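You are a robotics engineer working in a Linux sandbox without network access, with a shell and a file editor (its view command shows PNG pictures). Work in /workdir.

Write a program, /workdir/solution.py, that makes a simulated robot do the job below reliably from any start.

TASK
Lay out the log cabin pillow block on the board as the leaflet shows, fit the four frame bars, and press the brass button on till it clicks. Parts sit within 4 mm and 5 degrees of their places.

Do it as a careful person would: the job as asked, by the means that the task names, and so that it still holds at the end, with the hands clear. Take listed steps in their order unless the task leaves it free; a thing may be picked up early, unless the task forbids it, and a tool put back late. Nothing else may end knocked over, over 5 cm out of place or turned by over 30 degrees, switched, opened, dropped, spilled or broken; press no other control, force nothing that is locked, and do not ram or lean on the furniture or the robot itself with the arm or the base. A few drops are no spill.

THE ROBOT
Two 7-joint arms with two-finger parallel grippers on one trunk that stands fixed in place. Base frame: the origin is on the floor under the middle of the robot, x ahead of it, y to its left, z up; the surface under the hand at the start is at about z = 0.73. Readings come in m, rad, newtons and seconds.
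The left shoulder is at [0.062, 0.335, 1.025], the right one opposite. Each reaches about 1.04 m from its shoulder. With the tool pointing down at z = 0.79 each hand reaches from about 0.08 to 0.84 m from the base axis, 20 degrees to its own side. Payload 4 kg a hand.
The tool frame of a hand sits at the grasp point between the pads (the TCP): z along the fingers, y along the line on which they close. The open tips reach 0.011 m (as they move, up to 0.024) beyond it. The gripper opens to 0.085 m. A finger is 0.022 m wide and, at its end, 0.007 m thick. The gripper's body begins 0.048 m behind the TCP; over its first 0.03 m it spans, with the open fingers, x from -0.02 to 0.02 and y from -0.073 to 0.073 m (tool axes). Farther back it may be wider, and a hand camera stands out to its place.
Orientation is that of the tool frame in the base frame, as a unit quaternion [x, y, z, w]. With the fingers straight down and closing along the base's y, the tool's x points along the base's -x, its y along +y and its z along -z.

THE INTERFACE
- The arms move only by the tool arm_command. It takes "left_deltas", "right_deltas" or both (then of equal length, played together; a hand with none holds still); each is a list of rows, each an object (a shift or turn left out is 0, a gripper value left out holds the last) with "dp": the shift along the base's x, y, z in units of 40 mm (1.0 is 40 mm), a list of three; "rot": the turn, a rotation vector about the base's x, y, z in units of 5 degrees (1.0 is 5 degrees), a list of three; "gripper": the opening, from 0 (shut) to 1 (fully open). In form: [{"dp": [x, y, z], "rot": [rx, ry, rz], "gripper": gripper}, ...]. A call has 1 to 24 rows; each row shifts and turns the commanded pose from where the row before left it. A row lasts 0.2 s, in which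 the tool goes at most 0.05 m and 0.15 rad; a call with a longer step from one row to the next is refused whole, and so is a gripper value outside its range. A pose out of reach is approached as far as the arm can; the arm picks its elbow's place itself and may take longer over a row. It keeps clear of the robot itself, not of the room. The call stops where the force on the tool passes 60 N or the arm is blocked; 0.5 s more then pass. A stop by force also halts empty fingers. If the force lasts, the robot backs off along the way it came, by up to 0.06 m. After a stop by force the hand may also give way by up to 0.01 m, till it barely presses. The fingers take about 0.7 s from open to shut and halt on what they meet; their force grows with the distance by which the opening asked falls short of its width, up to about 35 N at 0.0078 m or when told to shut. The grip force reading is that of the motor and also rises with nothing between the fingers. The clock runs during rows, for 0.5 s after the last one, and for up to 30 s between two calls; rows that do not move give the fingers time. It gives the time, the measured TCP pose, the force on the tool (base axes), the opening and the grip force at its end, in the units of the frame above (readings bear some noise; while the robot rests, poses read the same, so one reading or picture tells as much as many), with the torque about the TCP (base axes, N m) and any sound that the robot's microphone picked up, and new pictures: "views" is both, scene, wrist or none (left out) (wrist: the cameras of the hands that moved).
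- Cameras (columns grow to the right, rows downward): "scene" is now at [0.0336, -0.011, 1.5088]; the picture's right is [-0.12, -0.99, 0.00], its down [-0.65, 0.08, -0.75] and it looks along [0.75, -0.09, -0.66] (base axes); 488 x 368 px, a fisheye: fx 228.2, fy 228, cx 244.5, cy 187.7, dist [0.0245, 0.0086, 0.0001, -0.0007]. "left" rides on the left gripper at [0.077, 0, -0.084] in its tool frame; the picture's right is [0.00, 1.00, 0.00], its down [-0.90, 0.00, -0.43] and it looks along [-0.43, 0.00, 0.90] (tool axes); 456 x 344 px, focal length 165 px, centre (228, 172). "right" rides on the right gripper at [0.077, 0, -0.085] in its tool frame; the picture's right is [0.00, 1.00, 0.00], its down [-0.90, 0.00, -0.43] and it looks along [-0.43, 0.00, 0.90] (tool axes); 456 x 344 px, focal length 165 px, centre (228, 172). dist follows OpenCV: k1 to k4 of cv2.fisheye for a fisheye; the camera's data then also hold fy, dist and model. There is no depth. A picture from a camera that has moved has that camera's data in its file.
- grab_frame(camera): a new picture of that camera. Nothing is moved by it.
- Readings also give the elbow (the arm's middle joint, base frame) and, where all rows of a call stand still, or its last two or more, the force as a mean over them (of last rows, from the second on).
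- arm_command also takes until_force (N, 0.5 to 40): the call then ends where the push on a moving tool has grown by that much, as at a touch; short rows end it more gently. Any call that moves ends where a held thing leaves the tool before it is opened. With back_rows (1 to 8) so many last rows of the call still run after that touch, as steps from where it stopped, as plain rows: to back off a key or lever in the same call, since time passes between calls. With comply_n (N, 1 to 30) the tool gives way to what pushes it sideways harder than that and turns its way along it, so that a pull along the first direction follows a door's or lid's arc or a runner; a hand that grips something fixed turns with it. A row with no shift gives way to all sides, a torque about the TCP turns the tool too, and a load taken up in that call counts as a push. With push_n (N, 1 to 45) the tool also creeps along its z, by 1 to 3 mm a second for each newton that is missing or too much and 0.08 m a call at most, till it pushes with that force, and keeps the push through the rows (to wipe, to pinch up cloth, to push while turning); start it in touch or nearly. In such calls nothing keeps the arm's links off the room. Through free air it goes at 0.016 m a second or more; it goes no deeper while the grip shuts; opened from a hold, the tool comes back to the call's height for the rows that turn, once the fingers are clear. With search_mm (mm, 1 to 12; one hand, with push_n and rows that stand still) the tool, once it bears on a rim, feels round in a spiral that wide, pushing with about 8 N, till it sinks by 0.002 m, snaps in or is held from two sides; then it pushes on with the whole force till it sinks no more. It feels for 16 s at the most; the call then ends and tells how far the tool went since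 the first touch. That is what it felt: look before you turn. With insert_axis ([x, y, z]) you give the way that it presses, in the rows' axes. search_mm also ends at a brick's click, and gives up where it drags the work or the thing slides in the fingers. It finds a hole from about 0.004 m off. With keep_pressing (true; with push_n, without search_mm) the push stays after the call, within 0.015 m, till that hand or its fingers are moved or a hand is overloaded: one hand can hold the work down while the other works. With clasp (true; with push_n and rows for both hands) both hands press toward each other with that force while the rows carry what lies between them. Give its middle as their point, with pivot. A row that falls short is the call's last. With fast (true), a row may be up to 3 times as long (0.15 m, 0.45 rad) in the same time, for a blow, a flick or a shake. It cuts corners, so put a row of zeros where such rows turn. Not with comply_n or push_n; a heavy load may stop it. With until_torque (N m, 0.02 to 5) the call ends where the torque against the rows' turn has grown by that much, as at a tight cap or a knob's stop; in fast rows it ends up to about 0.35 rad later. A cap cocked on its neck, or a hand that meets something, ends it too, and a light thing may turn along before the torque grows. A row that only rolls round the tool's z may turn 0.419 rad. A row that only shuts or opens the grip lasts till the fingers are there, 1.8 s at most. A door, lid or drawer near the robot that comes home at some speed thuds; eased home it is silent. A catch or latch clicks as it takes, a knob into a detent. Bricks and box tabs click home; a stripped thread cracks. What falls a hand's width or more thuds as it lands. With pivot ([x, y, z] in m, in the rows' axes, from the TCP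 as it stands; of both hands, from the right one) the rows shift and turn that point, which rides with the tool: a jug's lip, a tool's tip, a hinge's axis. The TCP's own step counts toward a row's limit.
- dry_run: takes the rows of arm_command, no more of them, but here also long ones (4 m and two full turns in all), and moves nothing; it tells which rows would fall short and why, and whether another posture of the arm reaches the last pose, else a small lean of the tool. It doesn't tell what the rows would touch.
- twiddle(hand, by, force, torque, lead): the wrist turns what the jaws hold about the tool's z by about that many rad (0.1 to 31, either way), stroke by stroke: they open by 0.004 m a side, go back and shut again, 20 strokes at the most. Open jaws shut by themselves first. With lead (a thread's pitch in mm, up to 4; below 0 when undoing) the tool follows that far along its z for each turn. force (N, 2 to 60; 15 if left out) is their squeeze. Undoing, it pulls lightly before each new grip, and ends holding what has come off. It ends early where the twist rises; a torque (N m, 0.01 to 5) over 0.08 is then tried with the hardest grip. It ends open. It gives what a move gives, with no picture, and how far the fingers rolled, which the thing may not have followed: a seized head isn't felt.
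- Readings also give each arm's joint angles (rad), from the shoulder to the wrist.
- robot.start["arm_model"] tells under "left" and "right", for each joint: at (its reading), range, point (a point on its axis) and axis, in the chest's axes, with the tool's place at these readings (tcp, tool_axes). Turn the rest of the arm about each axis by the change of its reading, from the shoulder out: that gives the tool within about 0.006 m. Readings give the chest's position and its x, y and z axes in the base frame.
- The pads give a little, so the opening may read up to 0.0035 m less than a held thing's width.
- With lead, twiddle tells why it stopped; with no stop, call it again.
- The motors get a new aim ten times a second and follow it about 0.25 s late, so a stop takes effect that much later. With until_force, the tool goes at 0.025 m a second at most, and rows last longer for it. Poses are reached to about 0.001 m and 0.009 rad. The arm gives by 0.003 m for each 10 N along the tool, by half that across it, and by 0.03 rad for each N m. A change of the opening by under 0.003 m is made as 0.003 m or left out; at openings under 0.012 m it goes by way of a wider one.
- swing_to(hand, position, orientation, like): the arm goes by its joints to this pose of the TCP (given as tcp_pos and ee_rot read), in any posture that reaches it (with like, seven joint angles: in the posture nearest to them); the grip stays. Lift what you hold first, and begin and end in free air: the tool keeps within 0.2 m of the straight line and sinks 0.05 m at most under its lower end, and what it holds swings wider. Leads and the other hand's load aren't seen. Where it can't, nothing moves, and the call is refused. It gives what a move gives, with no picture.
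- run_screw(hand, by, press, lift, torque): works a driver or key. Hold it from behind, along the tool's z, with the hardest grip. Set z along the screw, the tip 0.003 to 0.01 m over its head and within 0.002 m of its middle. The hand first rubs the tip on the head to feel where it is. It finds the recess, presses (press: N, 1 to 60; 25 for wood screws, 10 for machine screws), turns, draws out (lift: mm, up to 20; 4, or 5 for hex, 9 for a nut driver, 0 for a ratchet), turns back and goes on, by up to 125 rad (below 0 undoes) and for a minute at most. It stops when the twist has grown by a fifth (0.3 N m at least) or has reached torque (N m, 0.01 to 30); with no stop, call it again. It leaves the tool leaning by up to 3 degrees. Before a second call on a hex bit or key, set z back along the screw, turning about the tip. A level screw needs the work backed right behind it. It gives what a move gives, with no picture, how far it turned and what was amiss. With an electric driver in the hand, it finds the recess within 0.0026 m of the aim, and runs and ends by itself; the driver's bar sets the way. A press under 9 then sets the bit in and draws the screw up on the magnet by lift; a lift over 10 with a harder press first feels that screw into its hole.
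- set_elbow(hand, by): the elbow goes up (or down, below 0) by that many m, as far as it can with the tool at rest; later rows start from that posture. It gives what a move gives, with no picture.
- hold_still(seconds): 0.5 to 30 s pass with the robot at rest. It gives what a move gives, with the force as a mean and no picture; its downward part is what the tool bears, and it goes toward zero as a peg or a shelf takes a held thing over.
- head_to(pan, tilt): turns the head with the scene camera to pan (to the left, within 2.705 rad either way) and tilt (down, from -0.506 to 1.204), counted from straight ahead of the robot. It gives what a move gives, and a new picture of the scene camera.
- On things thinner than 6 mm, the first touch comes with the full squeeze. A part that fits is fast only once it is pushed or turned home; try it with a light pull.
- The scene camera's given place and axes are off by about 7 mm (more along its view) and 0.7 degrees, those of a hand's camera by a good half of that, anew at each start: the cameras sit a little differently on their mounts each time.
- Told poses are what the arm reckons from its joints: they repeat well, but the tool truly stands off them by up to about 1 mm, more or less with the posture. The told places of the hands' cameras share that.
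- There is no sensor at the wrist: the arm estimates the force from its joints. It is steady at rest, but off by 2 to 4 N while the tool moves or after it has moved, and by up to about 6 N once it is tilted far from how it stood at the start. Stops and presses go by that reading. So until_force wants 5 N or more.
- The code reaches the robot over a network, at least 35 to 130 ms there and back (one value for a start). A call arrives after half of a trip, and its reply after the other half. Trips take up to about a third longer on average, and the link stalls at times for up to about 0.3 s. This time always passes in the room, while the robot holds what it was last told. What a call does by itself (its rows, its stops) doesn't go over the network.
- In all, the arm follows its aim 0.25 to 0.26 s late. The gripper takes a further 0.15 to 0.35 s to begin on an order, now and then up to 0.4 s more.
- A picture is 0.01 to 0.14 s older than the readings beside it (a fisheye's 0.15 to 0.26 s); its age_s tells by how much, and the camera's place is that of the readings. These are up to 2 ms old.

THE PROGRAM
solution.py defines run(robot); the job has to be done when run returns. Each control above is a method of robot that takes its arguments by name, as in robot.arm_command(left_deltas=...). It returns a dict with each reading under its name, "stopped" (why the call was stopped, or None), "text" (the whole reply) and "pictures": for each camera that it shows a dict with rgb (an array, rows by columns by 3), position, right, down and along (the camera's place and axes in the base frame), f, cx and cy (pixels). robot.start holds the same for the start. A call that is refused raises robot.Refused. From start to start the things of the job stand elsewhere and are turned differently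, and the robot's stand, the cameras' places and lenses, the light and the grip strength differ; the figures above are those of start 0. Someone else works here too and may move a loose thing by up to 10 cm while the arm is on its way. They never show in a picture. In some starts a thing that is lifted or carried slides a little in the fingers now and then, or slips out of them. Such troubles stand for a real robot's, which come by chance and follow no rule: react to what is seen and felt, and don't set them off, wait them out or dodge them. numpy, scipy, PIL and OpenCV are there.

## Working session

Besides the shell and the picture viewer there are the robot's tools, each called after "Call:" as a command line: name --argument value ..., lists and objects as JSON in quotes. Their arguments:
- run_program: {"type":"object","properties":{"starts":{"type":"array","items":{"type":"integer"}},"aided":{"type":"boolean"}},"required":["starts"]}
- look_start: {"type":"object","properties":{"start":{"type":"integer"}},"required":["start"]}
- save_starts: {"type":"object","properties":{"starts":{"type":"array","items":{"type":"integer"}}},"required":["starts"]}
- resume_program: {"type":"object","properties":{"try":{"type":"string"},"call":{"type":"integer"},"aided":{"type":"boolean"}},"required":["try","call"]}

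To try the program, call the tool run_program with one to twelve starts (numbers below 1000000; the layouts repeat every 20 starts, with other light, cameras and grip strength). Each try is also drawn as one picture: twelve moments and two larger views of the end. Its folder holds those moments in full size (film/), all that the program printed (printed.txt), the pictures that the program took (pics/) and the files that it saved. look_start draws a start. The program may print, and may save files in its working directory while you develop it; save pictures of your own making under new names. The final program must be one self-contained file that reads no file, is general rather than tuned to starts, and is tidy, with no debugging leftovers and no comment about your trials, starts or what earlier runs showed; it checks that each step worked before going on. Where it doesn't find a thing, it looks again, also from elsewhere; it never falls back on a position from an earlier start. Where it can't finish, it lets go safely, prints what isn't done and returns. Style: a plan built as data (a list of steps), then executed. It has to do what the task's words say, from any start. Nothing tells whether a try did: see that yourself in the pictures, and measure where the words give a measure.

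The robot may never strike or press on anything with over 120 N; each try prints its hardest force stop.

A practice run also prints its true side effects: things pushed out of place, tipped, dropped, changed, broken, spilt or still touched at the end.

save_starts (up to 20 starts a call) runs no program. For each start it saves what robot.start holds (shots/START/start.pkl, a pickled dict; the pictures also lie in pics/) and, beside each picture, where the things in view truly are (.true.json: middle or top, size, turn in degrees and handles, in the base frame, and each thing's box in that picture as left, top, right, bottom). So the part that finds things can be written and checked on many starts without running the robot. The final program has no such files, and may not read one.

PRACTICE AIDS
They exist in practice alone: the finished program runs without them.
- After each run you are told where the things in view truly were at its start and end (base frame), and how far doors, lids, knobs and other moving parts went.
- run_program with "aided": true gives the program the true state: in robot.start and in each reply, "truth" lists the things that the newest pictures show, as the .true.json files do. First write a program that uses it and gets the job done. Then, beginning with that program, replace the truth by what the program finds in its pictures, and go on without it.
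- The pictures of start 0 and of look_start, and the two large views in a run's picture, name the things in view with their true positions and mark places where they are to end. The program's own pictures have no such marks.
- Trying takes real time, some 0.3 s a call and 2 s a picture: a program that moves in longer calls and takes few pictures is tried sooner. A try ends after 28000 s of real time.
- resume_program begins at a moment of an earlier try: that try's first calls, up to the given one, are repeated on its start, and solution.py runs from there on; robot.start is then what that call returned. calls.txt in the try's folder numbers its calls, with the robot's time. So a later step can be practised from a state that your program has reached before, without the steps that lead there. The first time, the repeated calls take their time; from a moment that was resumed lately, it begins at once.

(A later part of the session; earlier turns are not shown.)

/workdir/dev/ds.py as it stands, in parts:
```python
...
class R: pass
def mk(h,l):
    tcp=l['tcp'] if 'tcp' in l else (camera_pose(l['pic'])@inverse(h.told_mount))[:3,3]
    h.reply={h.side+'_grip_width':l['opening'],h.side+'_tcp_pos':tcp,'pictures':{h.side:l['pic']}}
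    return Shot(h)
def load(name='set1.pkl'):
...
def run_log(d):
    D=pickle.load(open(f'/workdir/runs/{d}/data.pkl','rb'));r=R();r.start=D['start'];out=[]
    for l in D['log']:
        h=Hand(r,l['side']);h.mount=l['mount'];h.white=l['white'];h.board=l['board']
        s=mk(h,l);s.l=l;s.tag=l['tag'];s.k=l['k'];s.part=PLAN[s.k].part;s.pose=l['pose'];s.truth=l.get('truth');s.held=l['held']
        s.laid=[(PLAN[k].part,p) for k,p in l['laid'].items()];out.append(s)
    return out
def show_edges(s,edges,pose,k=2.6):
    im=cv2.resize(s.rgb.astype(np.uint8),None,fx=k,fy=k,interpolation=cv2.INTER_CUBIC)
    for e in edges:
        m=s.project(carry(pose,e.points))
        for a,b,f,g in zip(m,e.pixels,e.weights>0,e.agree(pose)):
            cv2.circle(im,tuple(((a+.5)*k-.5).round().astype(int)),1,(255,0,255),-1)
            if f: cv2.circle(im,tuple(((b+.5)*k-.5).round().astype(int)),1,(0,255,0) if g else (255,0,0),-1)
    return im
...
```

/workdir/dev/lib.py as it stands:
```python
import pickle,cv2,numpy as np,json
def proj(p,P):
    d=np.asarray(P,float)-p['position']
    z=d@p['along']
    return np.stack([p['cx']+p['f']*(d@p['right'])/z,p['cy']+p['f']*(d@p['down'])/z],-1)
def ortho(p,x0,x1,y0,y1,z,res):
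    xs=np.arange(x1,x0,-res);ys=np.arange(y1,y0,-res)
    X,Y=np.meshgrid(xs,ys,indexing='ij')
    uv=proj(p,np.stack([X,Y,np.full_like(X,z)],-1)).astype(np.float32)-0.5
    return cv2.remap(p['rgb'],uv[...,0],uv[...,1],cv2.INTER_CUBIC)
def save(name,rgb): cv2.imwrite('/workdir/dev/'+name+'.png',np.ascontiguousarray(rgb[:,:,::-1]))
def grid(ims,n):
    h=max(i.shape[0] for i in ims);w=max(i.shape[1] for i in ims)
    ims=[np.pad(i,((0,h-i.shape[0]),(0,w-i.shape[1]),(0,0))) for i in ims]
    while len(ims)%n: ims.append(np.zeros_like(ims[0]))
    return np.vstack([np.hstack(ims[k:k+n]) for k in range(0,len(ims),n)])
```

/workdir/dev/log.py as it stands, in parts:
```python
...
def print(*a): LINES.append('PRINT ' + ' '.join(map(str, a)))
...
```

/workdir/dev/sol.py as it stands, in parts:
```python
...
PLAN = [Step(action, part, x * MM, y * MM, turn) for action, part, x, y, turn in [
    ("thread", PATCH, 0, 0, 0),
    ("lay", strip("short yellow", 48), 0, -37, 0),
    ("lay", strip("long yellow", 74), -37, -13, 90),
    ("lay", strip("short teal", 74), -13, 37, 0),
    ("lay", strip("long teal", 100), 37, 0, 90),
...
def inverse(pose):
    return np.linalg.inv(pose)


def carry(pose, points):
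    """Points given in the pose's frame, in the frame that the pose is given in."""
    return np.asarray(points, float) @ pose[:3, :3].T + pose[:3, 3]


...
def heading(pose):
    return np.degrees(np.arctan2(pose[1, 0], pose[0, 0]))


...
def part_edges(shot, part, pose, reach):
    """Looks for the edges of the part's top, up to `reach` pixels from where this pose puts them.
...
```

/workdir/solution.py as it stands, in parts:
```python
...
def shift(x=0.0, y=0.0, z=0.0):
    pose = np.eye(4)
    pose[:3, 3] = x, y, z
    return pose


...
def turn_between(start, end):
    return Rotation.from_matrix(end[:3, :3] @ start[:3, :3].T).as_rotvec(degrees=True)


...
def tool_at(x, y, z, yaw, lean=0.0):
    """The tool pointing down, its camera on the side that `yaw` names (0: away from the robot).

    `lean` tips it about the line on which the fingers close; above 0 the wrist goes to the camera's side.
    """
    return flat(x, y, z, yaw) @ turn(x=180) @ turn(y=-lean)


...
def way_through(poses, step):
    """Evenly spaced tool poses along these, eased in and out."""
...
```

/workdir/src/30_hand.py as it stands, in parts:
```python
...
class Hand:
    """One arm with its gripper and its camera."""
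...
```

View /workdir/runs/017_start8/film.png

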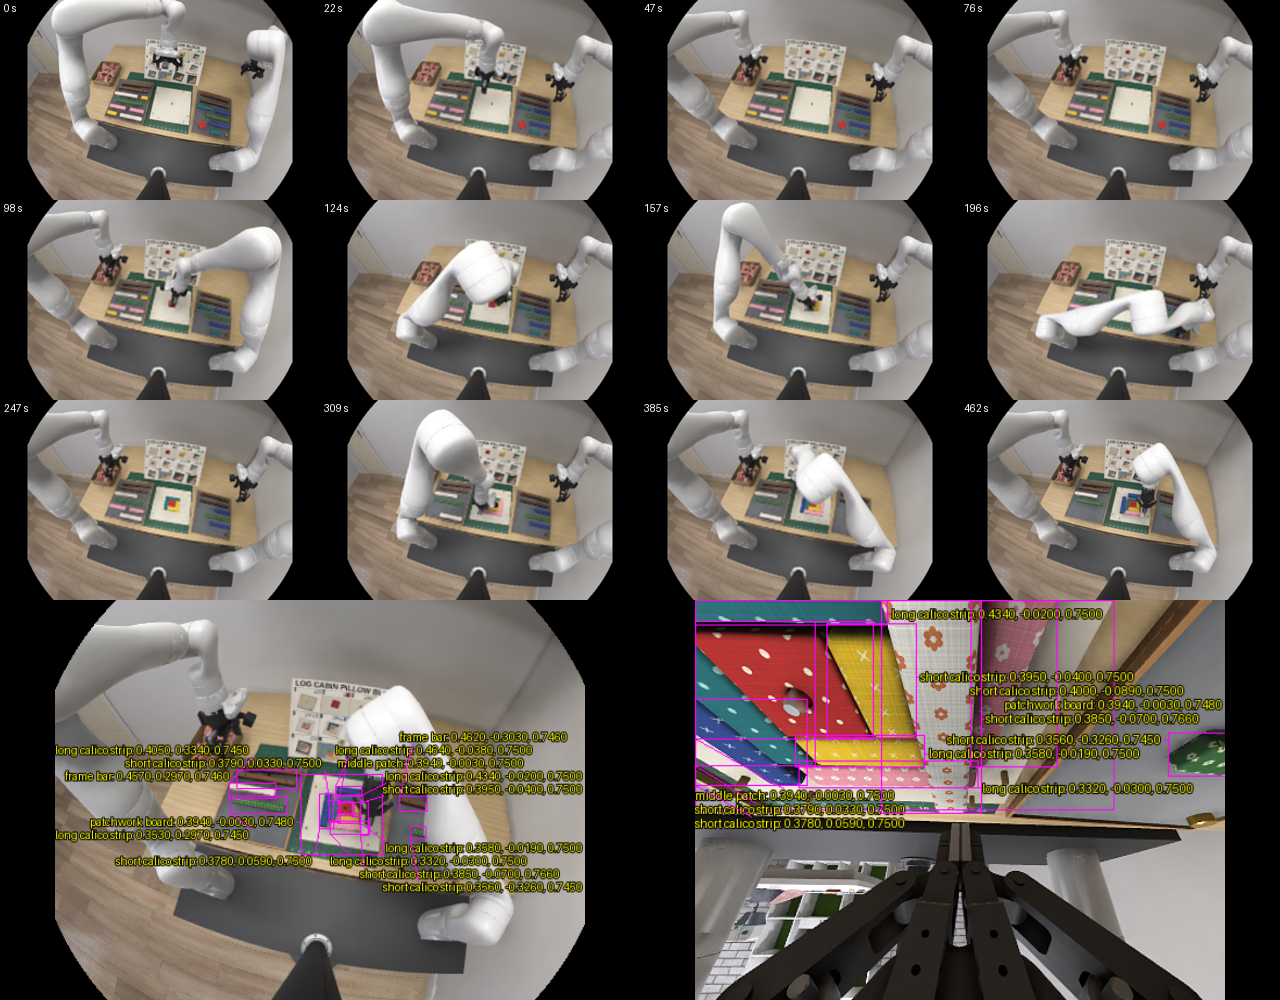

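```bash
cd /workdir; cat src/[0-8]*.py > dev/sol.py; cd dev; cat > pics.py <<'E'
from ds import *
import sys
S=run_log(sys.argv[1]);ims=[]
for i in map(int,sys.argv[2:]):
    s=S[i];print(i,s.k,s.tag,s.hand.side,'c',s.l.get('call'),(s.tool[:3,3]*1000).round(),heading(s.tool).round(),s.tool[:3,2].round(2))
    ims.append(s.rgb.astype(np.uint8))
k=1.4 if len(ims)<=4 else 1
lib.save('t',lib.grid([cv2.resize(i,None,fx=k,fy=k) for i in ims],2 if len(ims)<=4 else 3))
E
python3 pics.py 017_start8 54 56 57 59; cat > tr.py <<'E'
import pickle,sys
D=pickle.load(open(f'/workdir/runs/{sys.argv[1]}/data.pkl','rb'));last={}
a,b=int(sys.argv[2]),int(sys.argv[3])
for i,l in enumerate(D['log'][:b+1]):
    now=[(t['name'].split()[-1],round(t['size'][0]*1000),*[round(c*1000) for c in t['centre']],t['yaw'],t.get('tilt')) for t in l['truth']]
    ch=[n for n in now if not any(n[:2]==m[:2] and max(abs(n[k]-m[k]) for k in (2,3,4))<3 and abs(n[5]-m[5])<3 for m in last.values())]
    for n in ch:
        last[len(last)]=n
    if i>=a and ch: print(i,l['tag'],ch)
E
python3 tr.py 017_start8 55 59
```

```text
54 8 loose right c 201 [454.  -2. 808.] 90.0 [-0.  0. -1.]
56 9 loose right c 204 [249. 247. 808.] 90.0 [-0. -0. -1.]
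57 9 view right c 211 [366. -55. 857.] 1.0 [ 0.  0. -1.]
59 9 loose right c 213 [383. -78. 831.] 4.0 [-0.  0. -1.]
57 view [('strip', 100, 434, -20, 750, -87.0, 0), ('strip', 100, 400, -96, 750, -3.0, 0), ('strip', 126, 332, -38, 750, -87.0, 0), ('strip', 152, 464, -38, 750, -88.0, 0), ('strip', 152, 385, -78, 766, -175.0, 0)]
```

View /workdir/dev/t.png

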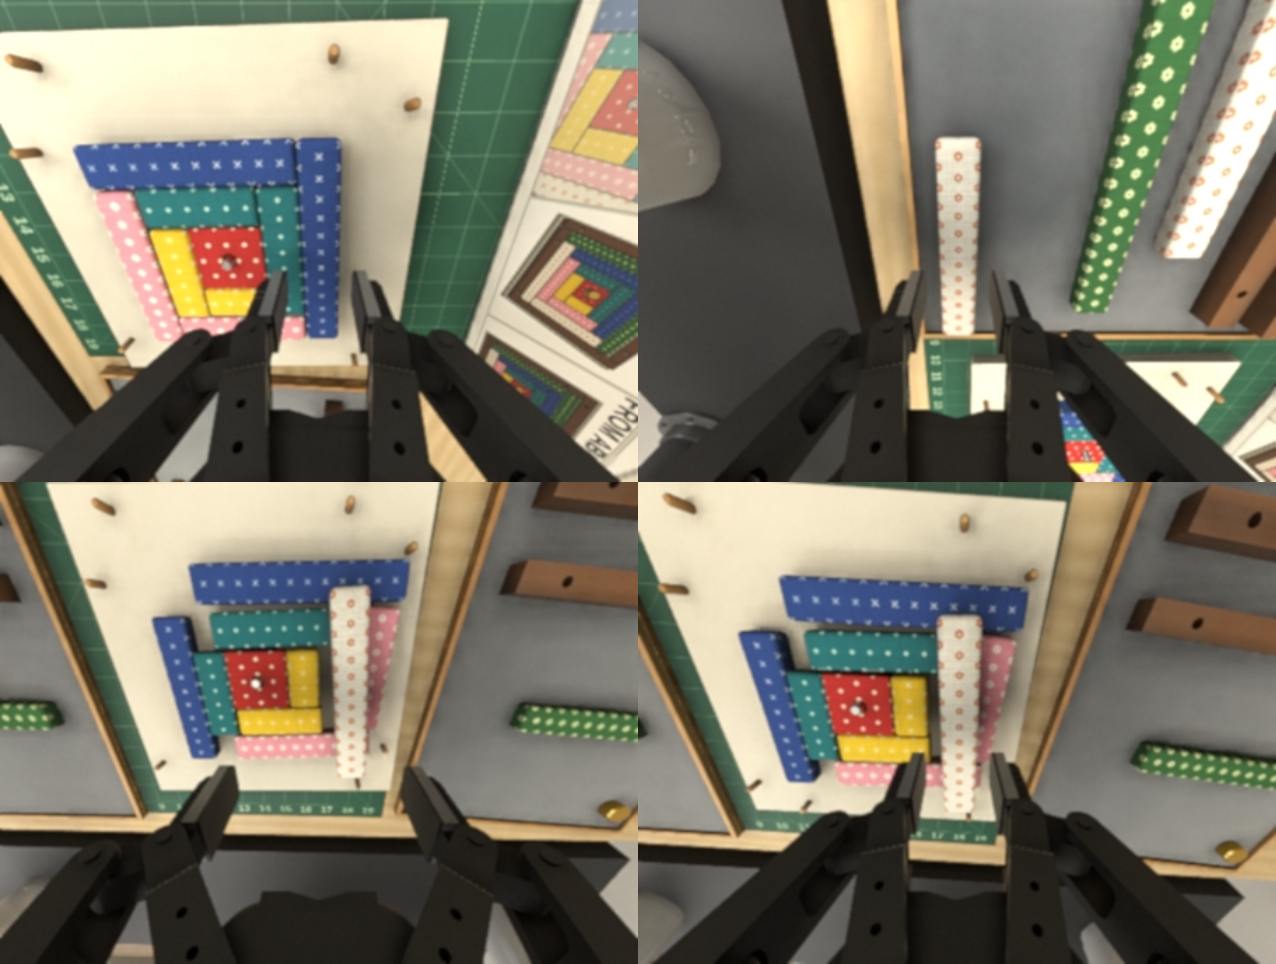

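```bash
cd /workdir; cat src/00* src/10* src/20* src/30* > solution.py; cat >> solution.py <<'E'
def run(robot):
    r = robot.start
    P = shift(*r["right_tcp_pos"]); P[:3, :3] = Rotation.from_quat(r["right_ee_rot"]).as_matrix()
    G = tool_at(0.394, -0.096, P[2, 3], 1)
    way = way_through([P, G], 0.04)
    print(len(way), P[:3, 3])
    rows = []
    for q in way:
        rows.append({"dp": ((q[:3, 3] - P[:3, 3]) / 0.04).tolist(), "rot": (turn_between(P, q) / 5).tolist()}); P = q
    for a, b in ((0, 4), (4, 8), (8, 11), (11, 14), (14, 24)):
        r = robot.arm_command(right_deltas=rows[a:b], views="wrist")
        print(r["clock"], r["right_tcp_pos"], r["right_grip_width"], r["stopped"], [(t["centre"], t["yaw"], t["tilt"]) for t in r["truth"] if abs(t["size"][0] - 0.152) < 0.002])
E
```

```text
(no output)
```

Call:
resume_program --try "017_start8" --call 208 --aided true

```text
start 8: the program ran to its end; ended at 450 s after 5 calls; force stops 0; side effects: none; picture: runs/018_start8/film.png
truly, at the start (base frame, m): patchwork board middle [0.397, 0.001, 0.748], turned -89.0 degrees; middle patch middle [0.288, -0.214, 0.745], turned -150.0 degrees; short calico strip middle [0.406, 0.194, 0.745], turned -90.0 degrees; long calico strip middle [0.249, 0.385, 0.745], turned -90.0 degrees; short calico strip middle [0.253, -0.308, 0.745], turned -94.0 degrees; long calico strip middle [0.415, -0.224, 0.745], turned -94.0 degrees; short calico strip middle [0.302, 0.221, 0.745], turned -90.0 degrees; long calico strip middle [0.301, 0.36, 0.745], turned -90.0 degrees; short calico strip middle [0.405, -0.362, 0.745], turned -94.0 degrees; long calico strip middle [0.302, -0.342, 0.745], turned -94.0 degrees; short calico strip middle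 [0.25, 0.247, 0.745], turned -90.0 degrees; long calico strip middle [0.405, 0.334, 0.745], turned -90.0 degrees; short calico strip middle [0.356, -0.326, 0.745], turned -94.0 degrees; long calico strip middle [0.353, 0.297, 0.745], turned -90.0 degrees; frame bar middle [0.457, 0.297, 0.746], turned -90.0 degrees; frame bar middle [0.462, -0.303, 0.746], turned -94.0 degrees
truly, at the end (base frame, m): patchwork board middle [0.394, -0.003, 0.748], turned -89.0 degrees; middle patch middle [0.393, -0.004, 0.75], turned -179.0 degrees; short calico strip middle [0.397, -0.053, 0.75], turned -1.0 degrees; long calico strip middle [0.357, -0.019, 0.75], turned -88.0 degrees; short calico strip middle [0.379, 0.033, 0.75], turned 2.0 degrees; long calico strip middle [0.433, -0.018, 0.75], turned -88.0 degrees; short calico strip middle [0.398, -0.081, 0.75], turned 0.0 degrees; long calico strip middle [0.331, -0.03, 0.75], turned -88.0 degrees; short calico strip middle [0.378, 0.058, 0.75], turned -178.0 degrees; long calico strip middle [0.459, -0.016, 0.75], turned -88.0 degrees; short calico strip middle [0.378, -0.059, 0.766], turned -169.0 degrees; long calico strip middle [0.405, 0.334, 0.745], turned -90.0 degrees; short calico strip middle [0.356, -0.326, 0.745], turned -94.0 degrees; long calico strip middle [0.353, 0.297, 0.745], turned -90.0 degrees; frame bar middle [0.457, 0.297, 0.746], turned -90.0 degrees; frame bar middle [0.462, -0.303, 0.746], turned -94.0 degrees
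15 [0.2489 0.2472 0.8073]
445.5 [0.286, 0.1612, 0.8071] 0.0255 None [([0.455, -0.003, 0.75], -89.0, 0), ([0.286, 0.161, 0.784], -112.0, 0)]
446.9 [0.327, 0.0631, 0.8071] 0.0255 None [([0.455, -0.003, 0.75], -89.0, 0), ([0.327, 0.063, 0.781], -138.0, 0)]
448.1 [0.3582, -0.0098, 0.8075] 0.0255 None [([0.455, -0.003, 0.75], -89.0, 0), ([0.358, -0.01, 0.781], -157.0, 0)]
449.3 [0.3894, -0.083, 0.8072] 0.0 stopped in row 3 (right hand): the held thing left the tool; the commanded pose is now the measured one [([0.459, -0.016, 0.75], -88.0, 0), ([0.378, -0.059, 0.766], -169.0, 0)]
450.0 [0.3947, -0.0955, 0.8072] 0.0 None [([0.459, -0.016, 0.75], -88.0, 0), ([0.378, -0.059, 0.766], -169.0, 0)]
```

```bash
cd /workdir/dev; cat > slides.py <<'E'
from ds import *
import sys,glob,os
for d in sorted(sum([glob.glob(f'/workdir/runs/{p}_*') for p in sys.argv[1:]],[])):
    if not os.path.exists(d+'/data.pkl'): continue
    D=pickle.load(open(d+'/data.pkl','rb'));out=[]
    for l in D['log']:
        if l['held'] is None or not l['truth']: continue
        r=R();r.start=D['start'];h=Hand(r,l['side']);h.mount=l['mount'];s=mk(h,l)
        P=s.tool@l['held'];part=PLAN[l['k']].part
        c=[t for t in l['truth'] if abs(t['size'][0]-part.size[0])<.003 and np.linalg.norm(t['centre']-P[:3,3])<.03]
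        if not c: continue
        e=carry(inverse(P),c[0]['centre'])*1000
        if abs(e[0])>1.8 or abs(e[2])>1.8 or c[0]['tilt']: out.append(f"{l['k']}:({e[0]:.0f},{e[2]:.0f},t{c[0]['tilt']})")
    print(os.path.basename(d),' '.join(out))
E
python3 slides.py 012 014 017; grep -E "^15 " ../runs/017_start3/notes.txt | grep -vE "board|view|loose" | cut -c1-130 | head -24; python3 tr.py 017_start3 84 110
```

```text
012_start0 6:(1,-2,t0) 11:(-1,-4,t0)
012_start2 3:(-1,-0,t1) 16:(-1,-0,t1) 16:(-0,-1,t1)
012_start3 
014_start2 
014_start3 0:(-0,-0,t1) 14:(-1,0,t1)
014_start4 9:(-0,-1,t1)
014_start5 
017_start3 
017_start4 9:(-0,-1,t1)
017_start6 
017_start7 
017_start8 
017_start9 
15 l t615 c291 found  [570.0, 350.3, 746.0] yaw 90.0 pitch 0.0 (([1., 1., 1., 1.]), 0.99) #86
15 l t615 c291 crowd 0.00 [0.0, -0.0, 24.9] [-180.0, -0.0, -0.0] (([1., 1., 1., 1.]), 0.99) #86
15 l t619 c294 shut   [-0.6, -0.1, 0.4] [0.0, 0.2, 0.2] ('None', [2.2, 0.4, 0.2], 0.0)
15 l t619 c294 TROUBLE the fingers missed the frame bar None ('None', [2.2, 0.4, 0.2], 0.0)
15 l t622 c296 moved  [476.0, 332.3, 765.0] yaw 87.0 pitch 0.0 (([1. , 0. , 0. , 0.6]), 0.0) #87
15 l t628 c298 found  [472.8, 335.9, 756.0] yaw 89.3 pitch 5.7 (([0.5, 1. , 0.9]), 0.88) #89
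15 l t628 c298 crowd 0.00 [0.0, -0.0, 24.9] [-180.0, -0.0, -0.0] (([0.5, 1. , 0.9]), 0.88) #89
15 l t632 c301 shut   [-0.6, -0.3, 0.3] [0.1, -0.0, 0.0] ('None', [0.8, 1.1, 0.5], 0.0)
15 l t632 c301 TROUBLE the fingers missed the frame bar None ('None', [0.8, 1.1, 0.5], 0.0)
15 l t638 c304 found  [472.7, 335.7, 754.1] yaw 89.4 pitch 5.1 (([0.5, 1. , 0.9]), 0.9) #91
15 l t638 c304 crowd 0.00 [0.0, -0.0, 24.9] [-180.0, -0.0, -0.0] (([0.5, 1. , 0.9]), 0.9) #91
15 l t642 c307 shut   [0.1, -0.2, -0.7] [-0.1, 0.0, 0.1] ('None', [1.9, 2.2, 4.2], 0.0)
15 l t642 c307 TROUBLE the fingers missed the frame bar None ('None', [1.9, 2.2, 4.2], 0.0)
15 l t649 c310 found  [472.1, 335.9, 753.4] yaw 89.1 pitch 5.0 (([0.5, 1. , 0.9]), 0.89) #93
15 l t649 c310 crowd 0.00 [0.0, -0.0, 24.9] [-180.0, -0.0, -0.0] (([0.5, 1. , 0.9]), 0.89) #93
15 l t653 c313 shut   [0.2, -0.8, -1.5] [-0.1, 0.3, 0.1] ('None', [0.1, 2.7, 3.3], 0.0)
15 l t653 c313 TROUBLE the fingers missed the frame bar None ('None', [0.1, 2.7, 3.3], 0.0)
15 l t660 c316 found  [469.4, 335.7, 753.5] yaw 89.1 pitch 5.1 (([0.5, 1. , 1. ]), 0.9) #95
15 l t660 c316 crowd 0.00 [0.0, -0.0, 24.9] [-180.0, -0.0, -0.0] (([0.5, 1. , 1. ]), 0.9) #95
15 l t664 c319 shut   [-0.1, -0.3, 0.2] [-0.3, -0.1, -0.2] ('None', [0.2, 1.7, 1.0], 0.0197)
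15 l t667 c321 held   [0.8, -0.1, -6.6] [0.0, -4.3, -0.7] (([1. , 0.5, 0.8]), 0.83) #96
15 l t672 c324 low    [0.5, 0.1, 15.6] [-0.0, 0.2, 0.1] ('stopped in row 5 (left', [1.0, 0.5, 1.8], 0.0197)
15 l t673 c325 low    [0.3, -0.0, 15.5] [-0.0, 0.2, 0.1] ('stopped in row 4 (left', [0.9, 1.1, 1.6], 0.0197)
15 l t675 c327 low    [0.8, 0.5, 15.7] [-0.0, 0.2, 0.1] ('stopped in row 5 (left', [0.7, 0.5, 0.6], 0.0197)
109 view [('patch', 48, 432, 62, 750, -89.0, 0), ('strip', 74, 419, 98, 750, -179.0, 0), ('strip', 100, 469, 62, 750, -90.0, 0)]
```

```bash
cd /workdir/dev; cat > fits.py <<'E'
from ds import *
import sys
S=run_log(sys.argv[1]);ims=[];idx=list(map(int,sys.argv[2:]))
for i in idx:
    s=S[i];P=s.pose
    t=min(s.truth,key=lambda t:np.linalg.norm(t['centre']-(P if P is not None else s.tool)[:3,3])+10*abs(t['size'][0]-s.part.size[0])) if s.truth else {}
    print(i,s.k,s.tag,s.hand.side,'c',s.l.get('call'),None if P is None else (P[:3,3]*1000).round(),'true',t.get('centre'),t.get('yaw'),t.get('tilt'))
    k=1.4 if len(idx)<=4 else 1
    ims.append(show_edges(s,[] if P is None else [part_edges(s,s.part,P,2)],P,k))
lib.save('t',lib.grid(ims,2 if len(ims)<=4 else 3))
E
python3 fits.py 017_start3 87 88 89 96
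```

```text
87 15 view left c 296 [577. 353. 748.] true [0.542, 0.075, 0.751] -89.0 0
88 15 view left c 297 [475. 336. 754.] true [0.542, 0.075, 0.751] -89.0 0
89 15 loose left c 298 [473. 336. 756.] true [0.542, 0.075, 0.751] -89.0 0
96 15 held left c 321 [362.  50. 778.] true [0.441, -0.051, 0.751] -179.0 0
```

View /workdir/dev/t.png

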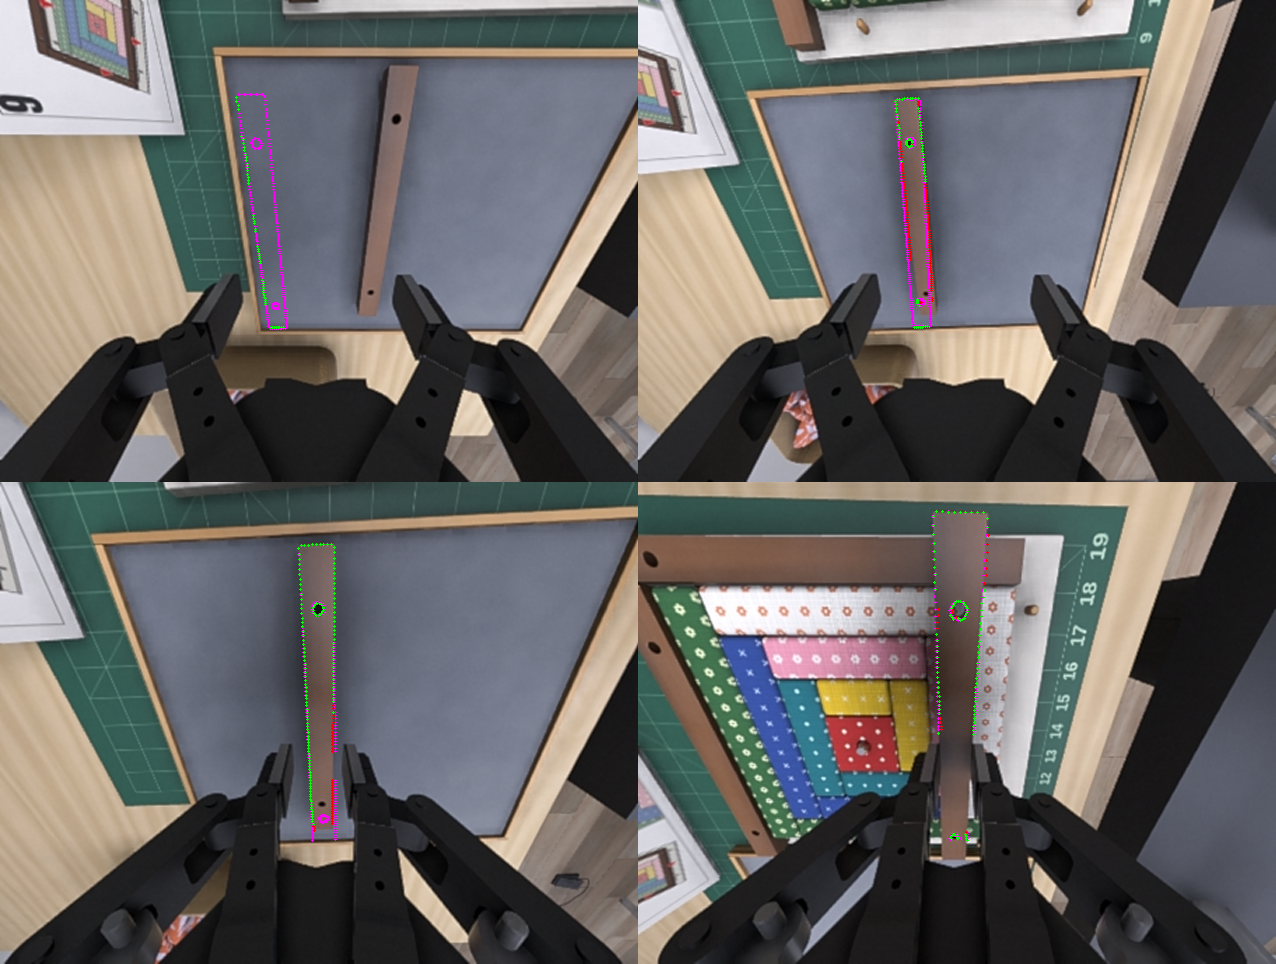

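```bash
cd /workdir/dev; grep -E "found|blocked|crowd" ../runs/017_start6/notes.txt | sed -n '3,6p' | cut -c1-120;  python3 fits.py 017_start6 3 4; cp t.png t2.png; grep -E "^17|HEARD" ../runs/017_start9/notes.txt | grep -vE "board|view|loose" | cut -c1-125 | head -44; python3 fits.py 017_start9 95 96 99 100 112 116; python3 -c "
import cv2,numpy as np
a=cv2.imread('t2.png');b=cv2.imread('t.png');a=np.pad(a,((0,0),(0,b.shape[1]-a.shape[1]),(0,0)));cv2.imwrite('t.png',np.vstack([a,b]))"
```

```text
 0 r t95 c36 found  [471.9, -78.9, 737.9] yaw 10.7 pitch -0.0 (([0.6, 0.7, 0.3, 1. ]), 0.91) #4
 0 r t95 c36 crowd 0.04 [0.0, -0.0, 19.0] [-180.0, -0.0, -0.0] (([0.6, 0.7, 0.3, 1. ]), 0.91) #4
 0 r t98 c38 blocked [-0.4, 0.2, -4.1] [-0.0, 0.2, 0.0] ('None', [0.2, -2.2, 8.0], 0.0585)
 0 r t104 c41 found  [471.0, -78.4, 737.9] yaw 11.3 pitch -0.0 (([0.3, 0.9, 0.5, 1. ]), 0.91) #6
3 0 view right c 35 [472. -79. 738.] true [0.474, -0.079, 0.75] -169.0 35
4 0 loose right c 36 [472. -79. 738.] true [0.474, -0.079, 0.75] -169.0 35
17 r t679 c316 found  [288.6, -335.1, 742.8] yaw 23.4 pitch 0.0 (([1., 1., 1., 1.]), 0.93) #94
17 r t679 c316 crowd 0.04 [3.2, -0.0, 22.8] [-179.6, 0.0, 12.6] (([1., 1., 1., 1.]), 0.93) #94
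17 r t686 c320 shut   [1.1, 0.1, -0.6] [-0.1, 0.2, -0.3] ('None', [0.3, -0.1, -0.4], 0.0232)
17 r t690 c322 held   [-7.1, -0.1, 0.4] [-0.0, 0.2, 0.0] (([1. , 0.7]), 0.71) #95
17 r t694 c324 low    [0.8, 0.4, 24.9] [0.2, -0.1, 0.0] ('stopped in row 6 (righ', [-0.5, 0.9, 0.2], 0.0232)
17 r t696 c325 low    [0.9, 0.5, 24.9] [0.2, -0.1, 0.0] ('stopped in row 5 (righ', [0.0, 0.9, 0.3], 0.0232)
17 r t701 c330 low    [1.5, -0.2, 24.8] [-0.1, -0.0, 0.2] ('stopped in row 6 (righ', [-0.7, 0.3, 0.3], 0.0232)
17 r t703 c331 low    [1.4, -0.1, 24.8] [-0.1, -0.0, 0.2] ('stopped in row 5 (righ', [-0.8, 0.3, 0.4], 0.0232)
17 r t706 c333 low    [-1.6, 0.3, 25.0] [-0.1, -0.0, 0.2] ('stopped in row 6 (righ', [-0.5, 0.6, 0.5], 0.0232)
17 r t708 c334 low    [-1.5, 0.2, 25.0] [-0.1, -0.0, 0.2] ('stopped in row 5 (righ', [-0.2, 0.5, 0.5], 0.0232)
17 r t710 c336 low    [0.3, 0.8, 24.8] [-0.1, -0.1, 0.2] ('stopped in row 6 (righ', [-0.3, 0.5, 0.6], 0.0232)
17 r t712 c337 low    [0.3, 1.0, 24.8] [-0.1, -0.1, 0.2] ('stopped in row 5 (righ', [-0.3, 0.5, 0.3], 0.0232)
17 r t717 c342 low    [0.6, -1.0, 25.0] [0.1, 0.1, 0.2] ('None', [-2.9, -1.9, 10.1], 0.0232)
17 r t722 c347 low    [2.5, 0.4, 24.7] [0.1, 0.1, 0.2] ('None', [-2.9, -2.3, 11.4], 0.0232)
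17 r t725 c349 low    [-3.2, 0.6, 24.9] [-0.1, 0.1, 0.2] ('None', [-2.1, -1.2, 10.8], 0.0232)
17 r t725 c349 TROUBLE the brass button doesn't go onto its pins None ('None', [-2.1, -1.2, 10.8], 0.0232)
17 r t742 c357 found  [289.5, -333.9, 742.8] yaw 21.8 pitch -0.0 (([1., 1., 1., 1.]), 0.94) #97
17 r t742 c357 crowd 0.06 [3.2, -0.0, 22.8] [-179.6, 0.0, 12.6] (([1., 1., 1., 1.]), 0.94) #97
17 r t749 c361 shut   [-0.3, -0.9, -0.1] [0.2, -0.1, -0.1] ('None', [0.1, 0.9, 0.6], 0.0232)
17 r t753 c363 held   [-0.3, 0.0, -0.1] [-0.0, -0.5, -0.0] (([1., 1.]), 1.0) #98
17 r t757 c366 low    [0.1, 0.0, 18.6] [0.1, -0.2, 0.1] ('None', [-0.3, 0.0, 0.8], 0.0232)
17 r t775 c374 found  [454.7, 53.4, 765.0] yaw -1.7 pitch 1.1 (([1. , 0.7, 1. , 1. ]), 0.89) #104
17 r t775 c374 seat   [0.1, 0.3, 17.2] [0.0, -1.1, -0.7] ((0.77), (1349.0)) #104
   c380 HEARD snap STOP None
17 r t788 c380 press  [0.0, 0.0, 28.3] [0.0, 0.0, 0.0] ('None', [-7.3, -6.9, 27.8], 0.0)
17 r t812 c389 found  None (([0. , 0.2, 1. , 1. ]), 0.89) #112
17 r t817 c390 found  None (([0., 0., 1., 0.]), 0.0) #113
17 l t844 c399 TROUBLE the brass button is nowhere to be seen None  #114
17 l t852 c402 found  [454.3, 54.1, 763.8] yaw -0.5 pitch 0.1 (([1., 1., 1., 1.]), 0.86) #116
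17 l t852 c402 seat   [-0.5, -0.2, 15.8] [-0.1, -0.1, 0.1] ((0.75), (1430.0)) #116
17 l t870 c410 press  [0.0, 0.0, 28.2] [0.0, 0.0, 0.0] ('None', [-10.7, 7.8, 44.8], 0.0)
17 l t876 c413 found  [454.4, 53.6, 763.2] yaw -0.9 pitch 1.9 (([1., 1., 1., 1.]), 0.87) #118
17 l t876 c413 seat   [-0.8, -0.3, 15.2] [-0.1, -1.9, -0.3] ((0.76), (1452.0)) #118
17 l t894 c421 press  [0.0, 0.0, 28.1] [0.0, 0.0, 0.0] ('None', [-10.2, 5.8, 44.9], 0.0)
17 l t901 c424 found  [456.0, 53.7, 765.3] yaw -0.4 pitch 3.7 (([1., 1., 1., 1.]), 0.86) #120
17 l t901 c424 seat   [0.4, -0.0, 17.3] [-0.2, -3.7, 0.3] ((0.76), (1446.0)) #120
17 l t919 c432 press  [0.0, 0.0, 28.1] [0.0, 0.0, 0.0] ('None', [-10.6, 5.0, 44.7], 0.0)
17 l t926 c435 found  [455.5, 53.3, 763.8] yaw 1.0 pitch 0.3 (([1., 1., 1., 1.]), 0.86) #122
17 l t926 c435 seat   [-0.6, -0.3, 15.8] [-0.4, -0.3, 1.6] ((0.74), (1415.0)) #122
17 l t943 c443 press  [0.0, 0.0, 28.2] [0.0, 0.0, 0.0] ('None', [-9.8, 6.1, 46.7], 0.0)
17 l t950 c446 found  [456.2, 53.1, 764.5] yaw -1.1 pitch 2.8 (([1., 1., 1., 1.]), 0.86) #124
17 l t950 c446 seat   [-0.2, -0.2, 16.5] [-0.4, -2.8, -0.5] ((0.75), (1415.0)) #124
17 l t968 c454 press  [0.0, 0.0, 28.2] [0.0, 0.0, 0.0] ('None', [-10.2, 7.8, 44.7], 0.0)
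17 l t975 c457 found  [456.9, 52.9, 764.7] yaw -1.8 pitch 2.4 (([1., 1., 1., 1.]), 0.86) #126
95 17 held right c 322 [449.  57. 782.] true [0.455, 0.054, 0.75] -89.0 0
96 17 view right c 356 [ 288. -334.  738.] true [0.455, 0.017, 0.75] 0.0 0
99 17 view right c 369 [446.  54. 745.] true [0.455, 0.054, 0.75] -89.0 0
100 17 loose right c 370 [455.  53. 766.] true [0.455, 0.054, 0.75] -89.0 0
112 17 loose right c 389 [454.  53. 762.] true [0.455, 0.054, 0.75] -89.0 0
116 17 loose left c 402 [454.  54. 764.] true [0.455, 0.054, 0.75] -89.0 0
```

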